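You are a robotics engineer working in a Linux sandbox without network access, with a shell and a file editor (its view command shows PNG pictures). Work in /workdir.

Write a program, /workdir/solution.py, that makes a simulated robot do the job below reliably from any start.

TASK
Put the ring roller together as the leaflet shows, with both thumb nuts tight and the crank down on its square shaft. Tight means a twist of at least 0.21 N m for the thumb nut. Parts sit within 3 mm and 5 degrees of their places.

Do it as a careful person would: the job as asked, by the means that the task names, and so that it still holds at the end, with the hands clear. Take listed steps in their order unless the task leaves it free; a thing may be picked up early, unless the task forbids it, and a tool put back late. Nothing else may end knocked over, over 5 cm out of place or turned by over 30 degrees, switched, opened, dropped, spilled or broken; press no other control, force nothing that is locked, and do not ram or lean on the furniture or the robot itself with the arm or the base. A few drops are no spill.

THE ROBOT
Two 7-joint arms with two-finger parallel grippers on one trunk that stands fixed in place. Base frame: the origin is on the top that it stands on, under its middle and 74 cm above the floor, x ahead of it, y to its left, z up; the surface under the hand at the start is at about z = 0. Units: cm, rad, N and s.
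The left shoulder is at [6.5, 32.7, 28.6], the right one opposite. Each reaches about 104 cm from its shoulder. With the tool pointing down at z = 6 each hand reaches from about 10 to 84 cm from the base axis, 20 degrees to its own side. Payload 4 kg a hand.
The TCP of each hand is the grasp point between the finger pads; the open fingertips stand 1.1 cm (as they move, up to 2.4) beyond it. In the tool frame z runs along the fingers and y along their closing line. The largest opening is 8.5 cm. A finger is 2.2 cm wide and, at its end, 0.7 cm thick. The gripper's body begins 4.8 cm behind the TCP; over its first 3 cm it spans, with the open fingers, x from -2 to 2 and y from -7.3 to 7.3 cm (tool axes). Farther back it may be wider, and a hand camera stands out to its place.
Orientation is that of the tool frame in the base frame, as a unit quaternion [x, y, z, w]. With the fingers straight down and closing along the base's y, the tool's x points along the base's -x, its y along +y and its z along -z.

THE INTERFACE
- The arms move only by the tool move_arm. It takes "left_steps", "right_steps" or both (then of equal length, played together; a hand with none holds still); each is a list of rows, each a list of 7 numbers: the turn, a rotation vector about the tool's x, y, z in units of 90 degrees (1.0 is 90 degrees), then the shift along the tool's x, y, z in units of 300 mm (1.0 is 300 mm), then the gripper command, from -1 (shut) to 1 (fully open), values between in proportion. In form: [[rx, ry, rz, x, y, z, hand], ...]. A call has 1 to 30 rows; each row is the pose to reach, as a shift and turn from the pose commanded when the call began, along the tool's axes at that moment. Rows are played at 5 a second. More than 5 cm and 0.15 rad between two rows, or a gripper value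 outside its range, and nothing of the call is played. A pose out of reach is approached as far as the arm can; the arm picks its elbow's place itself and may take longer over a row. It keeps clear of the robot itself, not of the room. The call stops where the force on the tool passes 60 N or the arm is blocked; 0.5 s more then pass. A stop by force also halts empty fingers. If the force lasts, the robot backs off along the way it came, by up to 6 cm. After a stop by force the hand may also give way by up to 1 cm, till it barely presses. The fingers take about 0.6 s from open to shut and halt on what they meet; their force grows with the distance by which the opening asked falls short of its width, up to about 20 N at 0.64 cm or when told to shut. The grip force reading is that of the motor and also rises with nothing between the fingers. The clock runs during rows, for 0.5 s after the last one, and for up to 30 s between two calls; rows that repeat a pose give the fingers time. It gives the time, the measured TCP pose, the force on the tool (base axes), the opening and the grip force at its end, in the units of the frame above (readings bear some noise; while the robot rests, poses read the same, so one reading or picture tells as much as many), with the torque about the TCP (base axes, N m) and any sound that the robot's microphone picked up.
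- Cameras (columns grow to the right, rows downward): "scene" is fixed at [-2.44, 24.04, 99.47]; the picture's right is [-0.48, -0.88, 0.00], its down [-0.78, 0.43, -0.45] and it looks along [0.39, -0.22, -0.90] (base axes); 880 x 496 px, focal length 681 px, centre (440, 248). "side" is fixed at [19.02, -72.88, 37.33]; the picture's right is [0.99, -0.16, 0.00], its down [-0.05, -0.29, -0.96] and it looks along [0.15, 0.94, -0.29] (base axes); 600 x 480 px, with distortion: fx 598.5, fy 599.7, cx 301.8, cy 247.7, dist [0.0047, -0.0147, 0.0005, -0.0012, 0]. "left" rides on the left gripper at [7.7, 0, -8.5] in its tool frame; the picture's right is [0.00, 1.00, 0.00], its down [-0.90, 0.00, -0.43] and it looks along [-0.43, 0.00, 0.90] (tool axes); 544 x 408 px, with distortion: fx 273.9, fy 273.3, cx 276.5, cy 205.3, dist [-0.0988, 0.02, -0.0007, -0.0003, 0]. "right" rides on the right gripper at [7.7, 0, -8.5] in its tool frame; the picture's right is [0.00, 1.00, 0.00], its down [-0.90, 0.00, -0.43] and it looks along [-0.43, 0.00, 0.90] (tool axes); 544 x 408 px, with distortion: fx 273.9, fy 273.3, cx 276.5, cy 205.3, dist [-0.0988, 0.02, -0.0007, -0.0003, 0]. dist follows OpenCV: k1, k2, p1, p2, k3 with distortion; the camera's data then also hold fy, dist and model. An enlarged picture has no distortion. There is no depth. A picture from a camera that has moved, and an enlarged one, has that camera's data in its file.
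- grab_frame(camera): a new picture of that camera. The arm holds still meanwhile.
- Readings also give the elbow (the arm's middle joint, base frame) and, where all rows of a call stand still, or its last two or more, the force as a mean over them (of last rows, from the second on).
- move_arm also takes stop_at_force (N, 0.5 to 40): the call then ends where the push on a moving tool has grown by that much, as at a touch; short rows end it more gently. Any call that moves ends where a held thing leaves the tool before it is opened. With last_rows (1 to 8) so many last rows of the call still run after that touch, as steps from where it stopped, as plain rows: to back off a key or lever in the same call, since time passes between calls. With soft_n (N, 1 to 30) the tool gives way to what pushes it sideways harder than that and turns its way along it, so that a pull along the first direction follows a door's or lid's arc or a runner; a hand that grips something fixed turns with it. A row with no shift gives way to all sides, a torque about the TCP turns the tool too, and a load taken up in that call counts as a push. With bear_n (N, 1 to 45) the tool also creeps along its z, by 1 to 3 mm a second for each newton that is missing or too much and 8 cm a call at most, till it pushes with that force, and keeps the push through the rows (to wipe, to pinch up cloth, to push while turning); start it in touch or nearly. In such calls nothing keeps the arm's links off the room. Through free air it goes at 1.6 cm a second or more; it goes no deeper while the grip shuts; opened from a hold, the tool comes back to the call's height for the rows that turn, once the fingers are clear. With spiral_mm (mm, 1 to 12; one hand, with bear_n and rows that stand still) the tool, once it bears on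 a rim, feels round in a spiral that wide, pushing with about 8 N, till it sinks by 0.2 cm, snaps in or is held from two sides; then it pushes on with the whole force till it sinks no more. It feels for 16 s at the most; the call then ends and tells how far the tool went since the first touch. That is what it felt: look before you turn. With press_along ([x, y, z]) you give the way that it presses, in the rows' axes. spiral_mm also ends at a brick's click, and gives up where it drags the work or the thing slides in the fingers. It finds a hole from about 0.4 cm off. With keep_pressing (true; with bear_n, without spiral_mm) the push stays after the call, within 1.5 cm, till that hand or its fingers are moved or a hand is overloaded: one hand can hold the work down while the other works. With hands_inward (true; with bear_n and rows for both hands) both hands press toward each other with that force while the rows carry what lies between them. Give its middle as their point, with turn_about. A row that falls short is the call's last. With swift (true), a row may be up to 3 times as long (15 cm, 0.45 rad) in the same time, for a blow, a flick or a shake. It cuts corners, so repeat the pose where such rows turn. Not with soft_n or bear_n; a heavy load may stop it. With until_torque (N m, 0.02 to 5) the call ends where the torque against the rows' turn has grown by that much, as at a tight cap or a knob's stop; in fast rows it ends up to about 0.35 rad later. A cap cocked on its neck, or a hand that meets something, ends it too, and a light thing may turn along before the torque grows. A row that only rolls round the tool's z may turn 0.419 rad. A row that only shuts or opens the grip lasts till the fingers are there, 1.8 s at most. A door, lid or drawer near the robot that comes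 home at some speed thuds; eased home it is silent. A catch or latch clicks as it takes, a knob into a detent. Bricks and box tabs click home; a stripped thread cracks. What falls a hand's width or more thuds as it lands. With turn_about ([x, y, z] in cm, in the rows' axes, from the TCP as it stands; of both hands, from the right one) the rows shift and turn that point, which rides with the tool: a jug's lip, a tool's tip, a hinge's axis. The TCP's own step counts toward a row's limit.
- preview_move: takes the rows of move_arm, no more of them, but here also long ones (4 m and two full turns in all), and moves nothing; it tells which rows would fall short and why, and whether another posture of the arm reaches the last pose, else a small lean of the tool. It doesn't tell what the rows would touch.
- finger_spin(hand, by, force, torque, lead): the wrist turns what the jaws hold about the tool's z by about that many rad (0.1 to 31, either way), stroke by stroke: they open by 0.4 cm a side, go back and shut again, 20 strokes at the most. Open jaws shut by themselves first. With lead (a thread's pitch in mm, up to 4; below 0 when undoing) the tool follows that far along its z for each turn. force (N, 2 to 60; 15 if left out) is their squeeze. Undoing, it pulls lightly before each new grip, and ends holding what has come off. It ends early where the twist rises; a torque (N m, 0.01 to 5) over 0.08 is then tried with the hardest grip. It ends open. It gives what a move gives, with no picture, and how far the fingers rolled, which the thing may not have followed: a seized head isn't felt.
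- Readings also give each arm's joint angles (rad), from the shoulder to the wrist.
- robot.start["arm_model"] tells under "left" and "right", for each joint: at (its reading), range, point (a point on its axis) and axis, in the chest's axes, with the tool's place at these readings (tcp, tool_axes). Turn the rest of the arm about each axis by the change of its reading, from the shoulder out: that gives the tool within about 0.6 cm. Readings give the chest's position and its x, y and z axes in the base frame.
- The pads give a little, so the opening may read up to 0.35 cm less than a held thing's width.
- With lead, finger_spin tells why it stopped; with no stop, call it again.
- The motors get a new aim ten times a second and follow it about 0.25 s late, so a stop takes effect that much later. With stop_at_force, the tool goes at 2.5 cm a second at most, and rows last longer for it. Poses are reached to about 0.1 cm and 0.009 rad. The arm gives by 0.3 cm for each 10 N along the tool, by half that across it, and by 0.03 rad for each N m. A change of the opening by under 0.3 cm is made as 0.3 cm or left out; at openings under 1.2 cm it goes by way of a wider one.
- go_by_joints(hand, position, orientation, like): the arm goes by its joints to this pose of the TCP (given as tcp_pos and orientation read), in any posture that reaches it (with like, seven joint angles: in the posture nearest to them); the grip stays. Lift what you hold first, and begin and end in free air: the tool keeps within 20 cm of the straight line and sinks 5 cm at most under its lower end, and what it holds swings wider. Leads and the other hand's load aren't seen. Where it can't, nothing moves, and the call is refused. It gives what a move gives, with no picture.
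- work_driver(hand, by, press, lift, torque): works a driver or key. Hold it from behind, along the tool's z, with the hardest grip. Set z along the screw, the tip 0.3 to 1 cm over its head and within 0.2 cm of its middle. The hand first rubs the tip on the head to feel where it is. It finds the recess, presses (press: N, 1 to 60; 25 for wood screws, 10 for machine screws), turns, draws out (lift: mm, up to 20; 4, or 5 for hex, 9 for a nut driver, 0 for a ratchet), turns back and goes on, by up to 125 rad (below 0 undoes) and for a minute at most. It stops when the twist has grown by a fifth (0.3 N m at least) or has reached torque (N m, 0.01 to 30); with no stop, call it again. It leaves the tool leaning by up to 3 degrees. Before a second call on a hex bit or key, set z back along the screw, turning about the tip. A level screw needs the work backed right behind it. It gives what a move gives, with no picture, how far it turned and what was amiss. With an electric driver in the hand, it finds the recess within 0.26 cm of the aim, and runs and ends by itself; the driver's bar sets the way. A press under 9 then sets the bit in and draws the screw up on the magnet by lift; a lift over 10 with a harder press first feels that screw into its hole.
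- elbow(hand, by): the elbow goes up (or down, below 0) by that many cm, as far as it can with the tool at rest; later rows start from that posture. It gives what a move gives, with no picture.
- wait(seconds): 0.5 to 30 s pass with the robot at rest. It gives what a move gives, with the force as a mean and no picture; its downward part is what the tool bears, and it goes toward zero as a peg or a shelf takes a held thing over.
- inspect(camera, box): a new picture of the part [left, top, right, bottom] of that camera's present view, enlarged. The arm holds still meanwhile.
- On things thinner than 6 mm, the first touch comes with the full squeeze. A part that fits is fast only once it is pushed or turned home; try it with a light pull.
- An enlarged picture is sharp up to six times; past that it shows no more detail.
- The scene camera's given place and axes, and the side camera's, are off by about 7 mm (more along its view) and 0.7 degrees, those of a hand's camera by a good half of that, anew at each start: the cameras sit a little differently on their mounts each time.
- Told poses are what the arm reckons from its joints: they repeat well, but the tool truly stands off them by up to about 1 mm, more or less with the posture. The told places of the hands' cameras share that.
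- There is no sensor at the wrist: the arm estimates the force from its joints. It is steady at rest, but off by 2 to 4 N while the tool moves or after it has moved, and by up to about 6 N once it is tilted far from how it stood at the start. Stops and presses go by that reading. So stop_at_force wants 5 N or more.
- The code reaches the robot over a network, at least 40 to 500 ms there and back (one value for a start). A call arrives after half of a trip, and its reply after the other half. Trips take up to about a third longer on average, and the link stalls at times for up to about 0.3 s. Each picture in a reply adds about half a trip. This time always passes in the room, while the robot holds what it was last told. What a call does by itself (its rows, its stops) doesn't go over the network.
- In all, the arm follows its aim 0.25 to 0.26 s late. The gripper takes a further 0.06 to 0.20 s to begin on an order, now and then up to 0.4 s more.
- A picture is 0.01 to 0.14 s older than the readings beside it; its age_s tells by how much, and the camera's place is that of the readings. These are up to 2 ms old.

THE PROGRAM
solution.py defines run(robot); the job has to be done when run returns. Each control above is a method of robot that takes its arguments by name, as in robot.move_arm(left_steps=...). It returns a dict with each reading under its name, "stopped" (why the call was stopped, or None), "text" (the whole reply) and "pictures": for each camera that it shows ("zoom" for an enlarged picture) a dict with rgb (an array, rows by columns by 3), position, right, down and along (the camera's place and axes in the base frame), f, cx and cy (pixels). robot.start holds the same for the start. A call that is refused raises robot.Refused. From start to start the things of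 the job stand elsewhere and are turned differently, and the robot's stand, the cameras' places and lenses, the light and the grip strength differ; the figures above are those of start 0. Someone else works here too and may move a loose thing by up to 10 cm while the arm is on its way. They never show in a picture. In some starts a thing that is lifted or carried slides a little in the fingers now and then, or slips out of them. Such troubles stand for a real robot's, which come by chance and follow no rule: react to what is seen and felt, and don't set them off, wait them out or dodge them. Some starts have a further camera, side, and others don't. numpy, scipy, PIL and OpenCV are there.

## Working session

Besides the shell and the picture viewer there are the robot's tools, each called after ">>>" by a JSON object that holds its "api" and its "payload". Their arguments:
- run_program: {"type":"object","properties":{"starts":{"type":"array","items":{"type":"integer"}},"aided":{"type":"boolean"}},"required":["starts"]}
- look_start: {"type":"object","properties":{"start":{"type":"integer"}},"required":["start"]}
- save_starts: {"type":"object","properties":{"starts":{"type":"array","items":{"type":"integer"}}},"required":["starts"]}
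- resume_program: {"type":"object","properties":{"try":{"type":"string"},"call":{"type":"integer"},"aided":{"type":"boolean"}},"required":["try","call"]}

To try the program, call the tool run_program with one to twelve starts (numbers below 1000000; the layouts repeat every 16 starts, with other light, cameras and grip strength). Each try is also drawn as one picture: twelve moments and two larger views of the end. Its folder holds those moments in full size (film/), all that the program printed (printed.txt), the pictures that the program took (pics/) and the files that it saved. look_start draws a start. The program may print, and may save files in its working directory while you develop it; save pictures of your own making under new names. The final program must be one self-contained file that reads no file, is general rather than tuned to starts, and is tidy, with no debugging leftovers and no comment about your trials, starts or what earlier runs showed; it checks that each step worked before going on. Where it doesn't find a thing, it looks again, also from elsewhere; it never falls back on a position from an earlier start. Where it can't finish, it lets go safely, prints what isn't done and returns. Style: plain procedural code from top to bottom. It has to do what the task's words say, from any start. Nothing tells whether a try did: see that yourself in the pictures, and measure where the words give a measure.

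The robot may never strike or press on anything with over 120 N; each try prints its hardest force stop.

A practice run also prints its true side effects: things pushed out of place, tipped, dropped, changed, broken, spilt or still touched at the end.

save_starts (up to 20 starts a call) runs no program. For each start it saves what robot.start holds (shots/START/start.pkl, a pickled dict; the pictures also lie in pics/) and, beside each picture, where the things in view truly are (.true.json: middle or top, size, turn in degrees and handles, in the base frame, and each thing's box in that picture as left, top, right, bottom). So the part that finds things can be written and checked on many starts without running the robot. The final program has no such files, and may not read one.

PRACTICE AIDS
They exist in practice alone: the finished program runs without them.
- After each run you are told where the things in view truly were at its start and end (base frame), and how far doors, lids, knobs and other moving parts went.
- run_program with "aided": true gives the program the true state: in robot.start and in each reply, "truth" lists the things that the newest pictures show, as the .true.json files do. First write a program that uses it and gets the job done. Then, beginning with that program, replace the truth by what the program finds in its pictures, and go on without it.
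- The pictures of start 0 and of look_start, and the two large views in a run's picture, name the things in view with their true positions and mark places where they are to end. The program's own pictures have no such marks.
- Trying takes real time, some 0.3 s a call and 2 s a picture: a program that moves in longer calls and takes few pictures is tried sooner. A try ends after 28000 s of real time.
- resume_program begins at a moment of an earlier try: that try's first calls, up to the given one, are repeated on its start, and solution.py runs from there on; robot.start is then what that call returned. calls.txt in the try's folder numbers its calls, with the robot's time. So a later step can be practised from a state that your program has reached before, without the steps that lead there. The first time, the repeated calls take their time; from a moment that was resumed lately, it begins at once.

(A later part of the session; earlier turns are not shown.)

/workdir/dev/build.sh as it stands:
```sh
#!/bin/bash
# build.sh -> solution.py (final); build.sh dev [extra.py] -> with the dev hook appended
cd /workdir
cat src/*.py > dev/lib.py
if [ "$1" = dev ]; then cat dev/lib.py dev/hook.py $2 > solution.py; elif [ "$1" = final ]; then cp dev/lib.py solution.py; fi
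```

>>> {"api": "run_program", "payload": {"starts": [619,545,546,547,548,549,550,552,554,555,556,558], "aided": true}}

```text
start 619: the program ran to its end; ended at 502 s after 253 calls; force stops 0; side effects: none; picture: runs/044_start619/film.png
truly, at the start (base frame, cm): bronze bush middle [11.6, 26.4, 1.8], turned 102.0 degrees; grooved roller middle [9.4, 48.1, 1.5], turned 73.0 degrees; bronze bush middle [44.9, 20.2, 1.8], turned -54.0 degrees; grooved roller middle [32.2, 50.9, 1.5], turned 17.0 degrees; knurled drive roller middle [31.1, 7.0, 4.5], turned 17.0 degrees; bridge plate middle [16.0, 5.3, 0.5], turned 67.0 degrees; crank middle [44.5, 3.2, 3.6], turned 59.0 degrees; thumb nut middle [23.7, 63.4, 0.8], turned -105.0 degrees; thumb nut middle [46.1, 25.8, 0.8], turned -101.0 degrees; leaflet middle [64.4, 28.5, 13.3], turned -87.0 degrees; crank rest middle [42.5, 0.6, 1.8], turned -85.0 degrees; roller rest middle [27.5, -9.0, 1.1], turned -90.0 degrees; rolled steel ring middle [63.9, 72.9, 2.4], turned -79.0 degrees; rolled steel ring middle [64.0, 73.0, 0.8], turned -90.0 degrees
truly, at the end (base frame, cm): bronze bush middle [28.2, 21.5, 3.8], turned 103.0 degrees; grooved roller middle [28.2, 30.5, 3.8], turned -45.0 degrees; bronze bush middle [28.2, 30.5, 3.8], turned -50.0 degrees; grooved roller middle [28.2, 21.5, 3.8], turned -44.0 degrees; knurled drive roller middle [34.6, 25.9, 5.0], turned 0.0 degrees; bridge plate middle [31.6, 25.9, 6.0], turned -91.0 degrees; crank middle [34.7, 20.7, 10.2], turned -90.0 degrees; thumb nut middle [28.2, 21.5, 8.1], turned 171.0 degrees; thumb nut middle [28.2, 30.5, 8.1], turned -143.0 degrees
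step 0 bush call 65 clock 148.7
step 1 bush call 86 clock 197.2
step 2 roller call 124 clock 266.2
step 3 roller call 152 clock 325.1
step 4 drive call 167 clock 352.5
step 5 bridge call 184 clock 383.7
step 6 nut call 199 clock 414.8
step 7 nut call 215 clock 434.6
step 8 crank call 234 clock 465.6
The ring roller is put together.
clock 501.8 real 1295

start 545: the program ran to its end; ended at 559 s after 306 calls; force stops 0; side effects: none; picture: runs/044_start545/film.png
truly, at the start (base frame, cm): bronze bush middle [12.6, 25.6, 1.8], turned -37.0 degrees; grooved roller middle [44.8, -0.6, 1.5], turned -71.0 degrees; bronze bush middle [39.5, 17.1, 1.8], turned -179.0 degrees; grooved roller middle [16.7, 9.9, 1.5], turned -127.0 degrees; knurled drive roller middle [16.2, -7.5, 4.5], turned -45.0 degrees; bridge plate middle [18.8, -24.8, 0.5], turned -66.0 degrees; crank middle [38.2, -18.7, 3.0], turned 153.0 degrees; thumb nut middle [45.8, 20.8, 0.8], turned -92.0 degrees; thumb nut middle [34.3, 14.6, 0.8], turned 94.0 degrees; leaflet middle [62.8, -3.3, 13.3], turned -90.0 degrees; crank rest middle [35.7, -26.2, 1.8], turned -96.0 degrees; roller rest middle [27.5, -39.0, 1.1], turned -90.0 degrees; rolled steel ring middle [63.9, 42.9, 2.4], turned -79.0 degrees
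truly, at the end (base frame, cm): bronze bush middle [28.2, 0.5, 3.8], turned -18.0 degrees; grooved roller middle [28.3, -8.5, 3.8], turned -76.0 degrees; bronze bush middle [28.2, -8.5, 3.8], turned 135.0 degrees; grooved roller middle [28.2, 0.6, 3.8], turned -136.0 degrees; knurled drive roller middle [34.6, -4.1, 5.0], turned 0.0 degrees; bridge plate middle [31.5, -4.1, 6.0], turned -91.0 degrees; crank middle [34.6, -9.3, 10.2], turned -90.0 degrees; thumb nut middle [28.2, 0.5, 8.1], turned 151.0 degrees; thumb nut middle [28.2, -8.5, 8.1], turned 22.0 degrees; roller rest middle [27.5, -39.0, 1.1], turned -90.0 degrees
step 0 bush call 96 clock 201.0
step 1 bush call 127 clock 261.3
step 2 roller call 155 clock 309.6
step 3 roller call 178 clock 350.1
step 4 drive call 207 clock 404.0
step 5 bridge call 226 clock 438.2
step 6 nut call 241 clock 458.8
step 7 nut call 257 clock 478.8
step 8 crank call 277 clock 514.4
The ring roller is put together.
clock 558.5 real 1360

start 546: the program ran to its end; ended at 427 s after 245 calls; force stops 0; side effects: none; picture: runs/044_start546/film.png
truly, at the start (base frame, cm): bronze bush middle [21.7, 37.2, 1.8], turned 38.0 degrees; grooved roller middle [6.2, 9.1, 1.5], turned -87.0 degrees; bronze bush middle [26.5, 31.7, 1.8], turned 1.0 degrees; grooved roller middle [45.2, 27.5, 1.5], turned 103.0 degrees; knurled drive roller middle [19.8, -35.9, 4.5], turned -39.0 degrees; bridge plate middle [29.2, -22.8, 0.5], turned -107.0 degrees; crank middle [39.4, -39.4, 2.9], turned 171.0 degrees; thumb nut middle [42.7, 12.5, 0.8], turned 67.0 degrees; thumb nut middle [35.1, 12.5, 0.8], turned 136.0 degrees; leaflet middle [62.3, -1.9, 13.3], turned -85.0 degrees; crank rest middle [40.5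, -27.5, 1.8], turned -90.0 degrees; roller rest middle [27.5, -39.0, 1.1], turned -90.0 degrees; rolled steel ring middle [63.9, 42.9, 2.4], turned -79.0 degrees
truly, at the end (base frame, cm): bronze bush middle [28.2, -8.5, 3.8], turned -41.0 degrees; grooved roller middle [28.2, 0.6, 3.8], turned -150.0 degrees; bronze bush middle [28.2, 0.5, 3.8], turned -3.0 degrees; grooved roller middle [28.2, -8.5, 3.8], turned 129.0 degrees; knurled drive roller middle [34.6, -4.1, 5.0], turned -90.0 degrees; bridge plate middle [31.6, -4.1, 6.0], turned -91.0 degrees; crank middle [34.6, -9.3, 10.2], turned -90.0 degrees; thumb nut middle [28.2, -8.5, 8.1], turned -38.0 degrees; thumb nut middle [28.2, 0.5, 8.1], turned 52.0 degrees; roller rest middle [27.5, -39.0, 1.1], turned -90.0 degrees
step 0 bush call 32 clock 72.5
step 1 bush call 65 clock 120.0
step 2 roller call 94 clock 183.4
step 3 roller call 128 clock 232.0
step 4 drive call 158 clock 289.6
step 5 bridge call 177 clock 323.8
step 6 nut call 192 clock 344.1
step 7 nut call 208 clock 363.8
step 8 crank call 224 clock 383.6
The ring roller is put together.
clock 426.9 real 1069

start 547: the program ran to its end; ended at 417 s after 234 calls; force stops 0; side effects: none; picture: runs/044_start547/film.png
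truly, at the start (base frame, cm): bronze bush middle [13.2, 27.4, 1.8], turned 52.0 degrees; grooved roller middle [40.0, 15.0, 1.5], turned 144.0 degrees; bronze bush middle [48.6, 14.9, 1.8], turned -75.0 degrees; grooved roller middle [14.5, 10.0, 1.5], turned -156.0 degrees; knurled drive roller middle [41.7, -42.3, 4.5], turned -127.0 degrees; bridge plate middle [21.3, -26.5, 0.5], turned 2.0 degrees; crank middle [15.7, -18.8, 2.9], turned 53.0 degrees; thumb nut middle [43.5, 30.9, 0.8], turned -85.0 degrees; thumb nut middle [22.1, 28.1, 0.8], turned -7.0 degrees; leaflet middle [60.4, -16.2, 13.3], turned -97.0 degrees; crank rest middle [40.5, -27.5, 1.8], turned -90.0 degrees; roller rest middle [27.5, -39.0, 1.1], turned -90.0 degrees
truly, at the end (base frame, cm): bronze bush middle [28.2, -8.4, 3.8], turned 128.0 degrees; grooved roller middle [28.1, 0.4, 3.8], turned 116.0 degrees; bronze bush middle [28.2, 0.5, 3.8], turned -75.0 degrees; grooved roller middle [28.3, -8.4, 3.8], turned -168.0 degrees; knurled drive roller middle [34.6, -4.1, 5.0], turned -91.0 degrees; bridge plate middle [31.6, -4.1, 6.0], turned -91.0 degrees; crank middle [34.6, -9.3, 10.2], turned -91.0 degrees; thumb nut middle [28.2, 0.5, 8.1], turned 163.0 degrees; thumb nut middle [28.2, -8.5, 8.1], turned -41.0 degrees; roller rest middle [27.5, -39.0, 1.1], turned -90.0 degrees
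step 0 bush call 51 clock 95.7
step 1 bush call 74 clock 137.4
step 2 roller call 107 clock 200.4
step 3 roller call 126 clock 228.6
step 4 drive call 141 clock 247.0
step 5 bridge call 159 clock 286.5
step 6 nut call 176 clock 315.3
step 7 nut call 192 clock 333.9
step 8 crank call 212 clock 370.1
The ring roller is put together.
clock 416.5 real 1028

start 548: the program ran to its end; ended at 542 s after 318 calls; force stops 0; side effects: none; picture: runs/044_start548/film.png
truly, at the start (base frame, cm): bronze bush middle [16.7, 1.9, 1.8], turned 41.0 degrees; grooved roller middle [21.5, 10.5, 1.5], turned 95.0 degrees; bronze bush middle [19.2, 31.9, 1.8], turned 41.0 degrees; grooved roller middle [41.6, 8.1, 1.5], turned 109.0 degrees; knurled drive roller middle [29.7, -17.7, 4.5], turned -168.0 degrees; bridge plate middle [9.5, -17.3, 0.5], turned 153.0 degrees; crank middle [45.0, -7.1, 2.9], turned 101.0 degrees; thumb nut middle [39.7, 16.2, 0.8], turned -147.0 degrees; thumb nut middle [40.0, 36.3, 0.8], turned 154.0 degrees; rolled steel ring middle [63.9, 42.9, 2.4], turned -79.0 degrees; rolled steel ring middle [64.0, 43.0, 0.8], turned -90.0 degrees; leaflet middle [61.9, 4.1, 13.3], turned -92.0 degrees; crank rest middle [40.5, -27.5, 1.8], turned -90.0 degrees
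truly, at the end (base frame, cm): bronze bush middle [28.2, 0.5, 3.8], turned 23.0 degrees; grooved roller middle [28.2, -8.5, 3.8], turned 30.0 degrees; bronze bush middle [28.2, -8.5, 3.8], turned 6.0 degrees; grooved roller middle [28.3, 0.5, 3.8], turned 92.0 degrees; knurled drive roller middle [34.6, -4.1, 5.0], turned -179.0 degrees; bridge plate middle [31.6, -4.1, 6.0], turned -91.0 degrees; crank middle [34.7, -9.4, 10.2], turned -89.0 degrees; thumb nut middle [28.2, -8.5, 8.1], turned 98.0 degrees; thumb nut middle [28.2, 0.5, 8.1], turned 47.0 degrees; roller rest middle [27.5, -39.0, 1.1], turned -90.0 degrees
step 0 bush call 39 clock 73.3
step 1 bush call 137 clock 261.0
step 2 roller call 173 clock 329.3
step 3 roller call 188 clock 349.7
step 4 drive call 208 clock 384.1
step 5 bridge call 226 clock 411.9
step 6 nut call 241 clock 432.0
step 7 nut call 257 clock 451.1
step 8 crank call 273 clock 469.9
The ring roller is put together.
clock 541.8 real 1296

start 549: the program ran to its end; ended at 723 s after 318 calls; force stops 0; side effects: none; picture: runs/044_start549/film.png
truly, at the start (base frame, cm): bronze bush middle [20.7, 9.5, 1.8], turned -74.0 degrees; grooved roller middle [11.5, 44.9, 1.5], turned -75.0 degrees; bronze bush middle [14.7, 20.4, 1.8], turned -138.0 degrees; grooved roller middle [30.1, 33.7, 1.5], turned 14.0 degrees; knurled drive roller middle [40.9, -20.1, 4.5], turned 169.0 degrees; bridge plate middle [17.8, -5.1, 0.5], turned 8.0 degrees; crank middle [35.9, 22.9, 3.8], turned 147.0 degrees; thumb nut middle [27.9, 51.3, 0.8], turned -173.0 degrees; thumb nut middle [26.7, 42.1, 0.8], turned -28.0 degrees; rolled steel ring middle [63.9, 62.9, 2.4], turned -79.0 degrees; rolled steel ring middle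 [64.0, 63.0, 0.8], turned -90.0 degrees; leaflet middle [60.7, 6.0, 13.3], turned -84.0 degrees; crank rest middle [40.5, -7.5, 1.8], turned -90.0 degrees; roller rest middle [27.5, -19.0, 1.1], turned -90.0 degrees
truly, at the end (base frame, cm): bronze bush middle [28.2, 20.5, 3.8], turned -44.0 degrees; grooved roller middle [28.1, 11.5, 3.8], turned 179.0 degrees; bronze bush middle [28.1, 11.5, 3.8], turned -72.0 degrees; grooved roller middle [28.2, 20.4, 3.8], turned -60.0 degrees; knurled drive roller middle [34.6, 15.9, 5.0], turned -180.0 degrees; bridge plate middle [31.6, 16.0, 5.9], turned -91.0 degrees; crank middle [34.5, 10.9, 10.4], turned -90.0 degrees; thumb nut middle [28.2, 11.5, 8.1], turned 114.0 degrees; thumb nut middle [28.2, 20.5, 8.1], turned -173.0 degrees
step 0 bush call 71 clock 168.9
step 1 bush call 103 clock 233.9
step 2 roller call 139 clock 326.5
step 3 roller call 165 clock 379.8
step 4 drive call 217 clock 506.4
step 5 bridge call 232 clock 533.1
step 6 nut call 247 clock 560.5
step 7 nut call 275 clock 611.3
step 8 crank call 291 clock 637.7
The ring roller is put together.
clock 722.7 real 1667

start 550: the program ran to its end; ended at 573 s after 305 calls; force stops 0; side effects: none; picture: runs/044_start550/film.png
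truly, at the start (base frame, cm): bronze bush middle [43.6, 0.6, 1.8], turned 133.0 degrees; grooved roller middle [5.5, 21.5, 1.5], turned -38.0 degrees; bronze bush middle [17.8, 15.0, 1.8], turned 77.0 degrees; grooved roller middle [26.2, 27.9, 1.5], turned -32.0 degrees; knurled drive roller middle [18.0, -29.3, 4.5], turned -58.0 degrees; bridge plate middle [14.6, -13.6, 0.5], turned 128.0 degrees; crank middle [41.4, -11.3, 1.3], turned 153.0 degrees; thumb nut middle [32.7, 35.7, 0.8], turned -78.0 degrees; thumb nut middle [23.8, 36.4, 0.8], turned -135.0 degrees; leaflet middle [60.9, 2.4, 13.3], turned -88.0 degrees; crank rest middle [37.1, -21.1, 1.8], turned -100.0 degrees; roller rest middle [27.5, -29.0, 1.1], turned -90.0 degrees; rolled steel ring middle [63.9, 52.9, 2.4], turned -79.0 degrees; grease tin middle [67.0, -36.0, 4.3], turned -102.0 degrees; rolled steel ring middle [64.0, 53.0, 0.8], turned -90.0 degrees
truly, at the end (base frame, cm): bronze bush middle [28.2, 10.5, 3.8], turned 160.0 degrees; grooved roller middle [28.2, 1.5, 3.8], turned -165.0 degrees; bronze bush middle [28.2, 1.5, 3.8], turned 52.0 degrees; grooved roller middle [28.3, 10.4, 3.8], turned -74.0 degrees; knurled drive roller middle [34.6, 5.9, 5.0], turned -89.0 degrees; bridge plate middle [31.6, 5.9, 6.0], turned -91.0 degrees; crank middle [34.7, 0.6, 10.2], turned -89.0 degrees; thumb nut middle [28.2, 10.5, 8.1], turned 169.0 degrees; thumb nut middle [28.2, 1.5, 8.1], turned 65.0 degrees
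step 0 bush call 29 clock 61.9
step 1 bush call 45 clock 90.0
step 2 roller call 89 clock 164.1
step 3 roller call 114 clock 205.2
step 4 drive call 163 clock 301.1
step 5 bridge call 187 clock 351.7
step 6 nut call 204 clock 385.2
step 7 nut call 235 clock 440.9
step 8 crank call 251 clock 463.2
The ring roller is put together.
clock 572.8 real 1343

start 552: the program ran to its end; ended at 471 s after 230 calls; force stops 0; side effects: none; picture: runs/044_start552/film.png
truly, at the start (base frame, cm): bronze bush middle [34.1, 28.8, 1.8], turned 80.0 degrees; grooved roller middle [17.8, 12.7, 1.5], turned 74.0 degrees; bronze bush middle [31.2, 39.0, 1.8], turned -43.0 degrees; grooved roller middle [48.3, 46.6, 1.5], turned -175.0 degrees; knurled drive roller middle [47.2, -33.6, 4.5], turned -25.0 degrees; bridge plate middle [28.5, -14.4, 0.5], turned -105.0 degrees; crank middle [38.7, -6.3, 2.9], turned -133.0 degrees; thumb nut middle [40.3, 19.4, 0.8], turned -25.0 degrees; thumb nut middle [17.0, 36.3, 0.8], turned -106.0 degrees; leaflet middle [60.2, 1.0, 13.3], turned -99.0 degrees; rolled steel ring middle [63.9, 52.9, 2.4], turned -79.0 degrees; crank rest middle [40.5, -17.5, 1.8], turned -90.0 degrees; rolled steel ring middle [64.0, 53.0, 0.8], turned -90.0 degrees; roller rest middle [27.5, -29.0, 1.1], turned -90.0 degrees
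truly, at the end (base frame, cm): bronze bush middle [28.2, 1.5, 3.8], turned 75.0 degrees; grooved roller middle [28.2, 10.4, 3.8], turned 58.0 degrees; bronze bush middle [28.2, 10.5, 3.8], turned -102.0 degrees; grooved roller middle [28.2, 1.5, 3.8], turned 80.0 degrees; knurled drive roller middle [34.6, 5.9, 5.0], turned 0.0 degrees; bridge plate middle [31.6, 5.9, 6.0], turned -91.0 degrees; crank middle [34.6, 0.6, 10.2], turned -90.0 degrees; thumb nut middle [28.2, 10.5, 8.1], turned -107.0 degrees; thumb nut middle [28.2, 1.5, 8.1], turned -119.0 degrees
step 0 bush call 29 clock 54.6
step 1 bush call 48 clock 95.6
step 2 roller call 64 clock 122.7
step 3 roller call 81 clock 154.7
step 4 drive call 97 clock 185.7
step 5 bridge call 114 clock 215.6
step 6 nut call 145 clock 284.4
step 7 nut call 167 clock 329.1
step 8 crank call 195 clock 374.7
The ring roller is put together.
clock 471.2 real 1152

start 554: the program ran to its end; ended at 479 s after 237 calls; force stops 0; side effects: none; picture: runs/044_start554/film.png
truly, at the start (base frame, cm): bronze bush middle [28.7, 28.3, 1.8], turned -164.0 degrees; grooved roller middle [14.9, 5.7, 1.5], turned 143.0 degrees; bronze bush middle [30.3, 33.2, 1.8], turned -172.0 degrees; grooved roller middle [29.6, 20.8, 1.5], turned -92.0 degrees; knurled drive roller middle [25.7, -22.0, 4.5], turned -155.0 degrees; bridge plate middle [11.2, -17.0, 0.5], turned -98.0 degrees; crank middle [37.8, -33.7, 2.9], turned -173.0 degrees; thumb nut middle [39.3, 5.7, 0.8], turned -162.0 degrees; thumb nut middle [4.7, 8.5, 0.8], turned 134.0 degrees; leaflet middle [53.4, 3.2, 13.3], turned -90.0 degrees; crank rest middle [35.5, -22.5, 1.8], turned -90.0 degrees; rolled steel ring middle [58.9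, 47.9, 2.4], turned -79.0 degrees; rolled steel ring middle [59.0, 48.0, 0.8], turned -90.0 degrees; roller rest middle [22.5, -34.0, 1.1], turned -90.0 degrees
truly, at the end (base frame, cm): bronze bush middle [23.2, -3.5, 3.8], turned -166.0 degrees; grooved roller middle [23.2, -3.6, 3.8], turned 98.0 degrees; bronze bush middle [23.2, 5.5, 3.8], turned 98.0 degrees; grooved roller middle [23.2, 5.4, 3.8], turned -123.0 degrees; knurled drive roller middle [29.6, 0.9, 5.0], turned -90.0 degrees; bridge plate middle [26.5, 0.9, 6.0], turned -91.0 degrees; crank middle [29.5, -4.3, 10.2], turned -90.0 degrees; thumb nut middle [23.2, -3.5, 8.1], turned 161.0 degrees; thumb nut middle [23.2, 5.5, 8.1], turned 35.0 degrees; roller rest middle [22.5, -34.0, 1.1], turned -90.0 degrees
step 0 bush call 28 clock 61.5
step 1 bush call 43 clock 94.8
step 2 roller call 64 clock 151.9
step 3 roller call 97 clock 221.3
step 4 drive call 116 clock 258.3
step 5 bridge call 144 clock 310.0
step 6 nut call 163 clock 349.6
step 7 nut call 192 clock 402.9
step 8 crank call 208 clock 428.4
The ring roller is put together.
clock 478.6 real 1182

start 555: the program ran to its end; ended at 588 s after 302 calls; force stops 0; side effects: none; picture: runs/044_start555/film.png
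truly, at the start (base frame, cm): bronze bush middle [11.6, 26.4, 1.8], turned 102.0 degrees; grooved roller middle [9.4, 48.1, 1.5], turned 73.0 degrees; bronze bush middle [44.9, 20.2, 1.8], turned -54.0 degrees; grooved roller middle [32.2, 50.9, 1.5], turned 17.0 degrees; knurled drive roller middle [31.1, 7.0, 4.5], turned 17.0 degrees; bridge plate middle [16.0, 5.3, 0.5], turned 67.0 degrees; crank middle [44.5, 3.2, 3.6], turned 59.0 degrees; thumb nut middle [23.7, 63.4, 0.8], turned -105.0 degrees; thumb nut middle [46.1, 25.8, 0.8], turned -101.0 degrees; crank rest middle [42.5, 0.6, 1.8], turned -85.0 degrees; roller rest middle [27.5, -9.0, 1.1], turned -90.0 degrees; leaflet middle [64.4, 28.5, 13.3], turned -87.0 degrees; grease tin middle [67.0, -16.0, 4.3], turned -102.0 degrees
truly, at the end (base frame, cm): bronze bush middle [28.2, 30.5, 3.8], turned 135.0 degrees; grooved roller middle [28.2, 21.5, 3.8], turned 44.0 degrees; bronze bush middle [28.2, 21.5, 3.8], turned -42.0 degrees; grooved roller middle [28.2, 30.5, 3.8], turned -13.0 degrees; knurled drive roller middle [34.6, 25.9, 5.0], turned -1.0 degrees; bridge plate middle [31.6, 25.9, 6.0], turned -91.0 degrees; crank middle [34.6, 20.6, 10.2], turned -91.0 degrees; thumb nut middle [28.2, 21.5, 8.1], turned 141.0 degrees; thumb nut middle [28.2, 30.5, 8.1], turned -144.0 degrees
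step 0 bush call 59 clock 130.1
step 1 bush call 102 clock 223.3
step 2 roller call 132 clock 281.1
step 3 roller call 151 clock 313.8
step 4 drive call 198 clock 424.1
step 5 bridge call 231 clock 476.8
step 6 nut call 248 clock 509.1
step 7 nut call 264 clock 526.4
step 8 crank call 283 clock 559.2
The ring roller is put together.
clock 587.7 real 1477

start 556: the program ran to its end; ended at 454 s after 258 calls; force stops 0; side effects: none; picture: runs/044_start556/film.png
truly, at the start (base frame, cm): bronze bush middle [39.4, 16.4, 1.8], turned 14.0 degrees; grooved roller middle [25.5, 21.2, 1.5], turned -100.0 degrees; bronze bush middle [22.1, 29.0, 1.8], turned 159.0 degrees; grooved roller middle [11.0, 4.6, 1.5], turned 118.0 degrees; knurled drive roller middle [35.7, -36.7, 4.5], turned -32.0 degrees; bridge plate middle [20.0, -18.3, 0.5], turned -132.0 degrees; crank middle [16.6, -20.2, 2.9], turned -61.0 degrees; thumb nut middle [9.6, 12.5, 0.8], turned -109.0 degrees; thumb nut middle [3.9, 22.9, 0.8], turned 92.0 degrees; crank rest middle [35.5, -22.5, 1.8], turned -90.0 degrees; grease tin middle [62.0, -41.0, 4.3], turned -102.0 degrees; leaflet middle [55.4, 5.5, 13.3], turned -95.0 degrees; rolled steel ring middle [58.9, 47.9, 2.4], turned -79.0 degrees; rolled steel ring middle [59.0, 48.0, 0.8], turned -90.0 degrees; roller rest middle [22.5, -34.0, 1.1], turned -90.0 degrees
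truly, at the end (base frame, cm): bronze bush middle [23.3, -3.5, 3.8], turned -46.0 degrees; grooved roller middle [23.3, 5.4, 3.8], turned -131.0 degrees; bronze bush middle [23.2, 5.5, 3.8], turned 103.0 degrees; grooved roller middle [23.3, -3.5, 3.8], turned 134.0 degrees; knurled drive roller middle [29.6, 0.9, 5.0], turned -1.0 degrees; bridge plate middle [26.6, 0.9, 6.0], turned -91.0 degrees; crank middle [29.6, -4.3, 10.2], turned -91.0 degrees; thumb nut middle [23.2, -3.5, 8.1], turned 156.0 degrees; thumb nut middle [23.2, 5.5, 8.1], turned 75.0 degrees; roller rest middle [22.5, -34.0, 1.1], turned -90.0 degrees
step 0 bush call 36 clock 87.7
step 1 bush call 53 clock 109.5
step 2 roller call 83 clock 163.1
step 3 roller call 120 clock 228.4
step 4 drive call 143 clock 267.8
step 5 bridge call 158 clock 287.2
step 6 nut call 186 clock 337.9
step 7 nut call 219 clock 397.6
step 8 crank call 235 clock 414.6
The ring roller is put together.
clock 454.1 real 1125

start 558: the program ran to its end; ended at 543 s after 295 calls; force stops 0; side effects: none; picture: runs/044_start558/film.png
truly, at the start (base frame, cm): bronze bush middle [37.8, -52.6, 1.8], turned 75.0 degrees; grooved roller middle [22.9, -45.1, 1.5], turned 81.0 degrees; bronze bush middle [19.2, -9.0, 1.8], turned -14.0 degrees; grooved roller middle [25.4, -59.1, 1.5], turned -52.0 degrees; knurled drive roller middle [6.9, -21.6, 4.5], turned 15.0 degrees; bridge plate middle [36.1, -16.3, 0.5], turned 162.0 degrees; crank middle [49.5, -26.1, 2.9], turned -35.0 degrees; thumb nut middle [12.8, -55.7, 0.8], turned -72.0 degrees; thumb nut middle [34.1, -37.2, 0.8], turned -66.0 degrees
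truly, at the end (base frame, cm): bronze bush middle [21.8, -30.5, 3.8], turned 120.0 degrees; grooved roller middle [21.9, -30.5, 3.8], turned 172.0 degrees; bronze bush middle [21.8, -21.5, 3.8], turned -14.0 degrees; grooved roller middle [21.8, -21.6, 3.8], turned -40.0 degrees; knurled drive roller middle [15.4, -25.9, 5.0], turned 0.0 degrees; bridge plate middle [18.4, -25.9, 6.0], turned 89.0 degrees; crank middle [15.4, -20.6, 10.2], turned 90.0 degrees; thumb nut middle [21.8, -30.5, 8.1], turned -44.0 degrees; thumb nut middle [21.8, -21.5, 8.1], turned -172.0 degrees
step 0 bush call 26 clock 50.8
step 1 bush call 41 clock 77.9
step 2 roller call 71 clock 131.3
step 3 roller call 92 clock 169.5
step 4 drive call 133 clock 248.8
step 5 bridge call 154 clock 293.6
step 6 nut call 169 clock 315.5
step 7 nut call 202 clock 383.1
step 8 crank call 229 clock 422.1
step 8 crank call 264 clock 491.4
The ring roller is put together.
clock 542.9 real 1362
```

```bash
cd /workdir && echo '{}' > dev/cfg.json; awk 'length>120' src/*.py; dev/build.sh final; wc -l solution.py; python -c "import ast;ast.parse(open('solution.py').read())"; diff /tmp/solution_043.py solution.py; ls runs | tail -5
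```

```text
1781 solution.py
1253c1253
<         yaws, pitches = ALL_ROUND, (-150, -135, 180)
---
>         yaws, pitches = ALL_ROUND, (-150, -135, 135, 150, 180)
1256c1256
<         yaws, pitches, grasps = ALL_ROUND, (-15, 0, 15, 30, 45), []
---
>         yaws, pitches, grasps = ALL_ROUND, range(-45, 46, 15), []
044_start554
044_start555
044_start556
044_start558
044_start619
```

```bash
cd /workdir && grep -H "PLANT\|shun" runs/044_*/log.txt | cut -c1-200 | head -50
```

```text
runs/044_start545/log.txt:[ 159.4] !!! PLANT bush [12.38 25.74  1.75] -> [ 3.79 24.62  1.75]
runs/044_start545/log.txt:[ 201.0] !!! PLANTED 1
runs/044_start545/log.txt:[ 205.0]   <shun> right [12.59 25.55  3.17] 15 reach_for
runs/044_start545/log.txt:[ 209.3]   <shun> right [12.94 25.75  3.06] 2.5 pick
runs/044_start545/log.txt:[ 236.3]   <shun> right [ 3.62 24.36  3.2 ] 15 reach_for
runs/044_start545/log.txt:[ 281.4] !!! PLANT roller [16.58  9.98  1.5 ] -> [7.72 6.16 1.5 ]
runs/044_start545/log.txt:[ 309.6] !!! PLANTED 1
runs/044_start545/log.txt:[ 315.6]   <shun> right [16.58  9.98  2.29] 2.5 pick
runs/044_start545/log.txt:[ 369.8] !!! PLANT drive [16.15 -7.45  4.45] -> [ 7.13 -6.38  4.45]
runs/044_start545/log.txt:[ 404.0] !!! PLANTED 1
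runs/044_start545/log.txt:[ 411.9]   <shun> left [16.15 -7.45  4.69] 2.5 pick
runs/044_start546/log.txt:[  60.0] !!! PLANT bush [21.65 37.11  1.75] -> [13.1  36.93  1.75]
runs/044_start546/log.txt:[  67.8]   <shun> left [22.34 37.5   2.88] 2.5 pick
runs/044_start546/log.txt:[  72.5] !!! PLANTED 0
runs/044_start546/log.txt:[ 146.3] !!! PLANT roller [6.08 8.92 1.5 ] -> [ 0.28 13.06  1.5 ]
runs/044_start546/log.txt:[ 183.4] !!! PLANTED 0
runs/044_start546/log.txt:[ 252.4] !!! PLANT drive [ 19.72 -36.08   4.45] -> [ 15.22 -31.97   4.45]
runs/044_start546/log.txt:[ 289.6] !!! PLANTED 1
runs/044_start546/log.txt:[ 298.4]   <shun> left [ 19.72 -36.08   4.69] 2.5 pick
runs/044_start547/log.txt:[  55.5] !!! PLANT bush [13.26 27.53  1.75] -> [ 4.51 24.87  1.75]
runs/044_start547/log.txt:[  95.7] !!! PLANTED 1
runs/044_start547/log.txt:[  98.2]   <shun> right [48.73 14.99  3.21] 15 reach_for
runs/044_start547/log.txt:[  99.5]   <shun> right [48.73 14.99  3.21] 15 reach_for
runs/044_start547/log.txt:[ 123.2] !!! PLANT bush [13.26 27.53  1.75] -> [ 4.6  25.53  1.75]
runs/044_start547/log.txt:[ 133.1]   <shun> left [13.93 27.13  2.88] 2.5 pick
runs/044_start547/log.txt:[ 137.4] !!! PLANTED 1
runs/044_start547/log.txt:[ 144.9]   <shun> right [13.51 27.38  3.17] 2.5 pick
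runs/044_start547/log.txt:[ 173.9] !!! PLANT roller [14.57 10.12  1.5 ] -> [6.95 5.43 1.5 ]
runs/044_start547/log.txt:[ 200.4] !!! PLANTED 1
runs/044_start547/log.txt:[ 208.7]   <shun> right [14.57 10.12  2.29] 2.5 pick
runs/044_start548/log.txt:[  50.5] !!! PLANT bush [19.13 31.91  1.75] -> [12.61 37.28  1.75]
runs/044_start548/log.txt:[  73.3] !!! PLANTED 1
runs/044_start548/log.txt:[  80.6]   <shun> right [19.13 31.91  3.21] 2.5 pick
runs/044_start548/log.txt:[  95.7]   <shun> right [16.77  2.03  3.21] 2.5 close_on
runs/044_start548/log.txt:[ 226.6] !!! PLANT bush [12.47 37.29  1.75] -> [ 4.15 41.6   1.75]
runs/044_start548/log.txt:[ 261.0] !!! PLANTED 1
runs/044_start548/log.txt:[ 264.7]   <shun> left [13.77 37.95  3.55] 2.5 pick
runs/044_start548/log.txt:[ 298.6] !!! PLANT roller [21.92 19.96  1.5 ] -> [12.69 21.9   1.5 ]
runs/044_start548/log.txt:[ 329.3] !!! PLANTED 1
runs/044_start548/log.txt:[ 362.9]   <shun> right [21.92 19.96  2.29] 2.5 pick
runs/044_start549/log.txt:[ 127.2] !!! PLANT bush [14.59 20.52  1.75] -> [ 5.42 22.93  1.75]
runs/044_start549/log.txt:[ 168.9] !!! PLANTED 1
runs/044_start549/log.txt:[ 176.7]   <shun> right [14.59 20.52  3.21] 2.5 pick
runs/044_start549/log.txt:[ 204.3] !!! PLANT bush [ 5.35 22.97  1.75] -> [11.05 26.57  1.75]
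runs/044_start549/log.txt:[ 233.9] !!! PLANTED 1
runs/044_start549/log.txt:[ 245.9]   <shun> right [ 5.21 22.72  3.17] 15 reach_for
runs/044_start549/log.txt:[ 256.0]   <shun> right [ 5.5  22.72  3.17] 2.5 pick
runs/044_start549/log.txt:[ 283.5] !!! PLANT roller [11.25 45.08  1.5 ] -> [ 3.92 42.34  1.5 ]
runs/044_start549/log.txt:[ 326.5] !!! PLANTED 1
runs/044_start549/log.txt:[ 343.9]   <shun> right [30.08 33.63  2.3 ] 2.5 close_on
```

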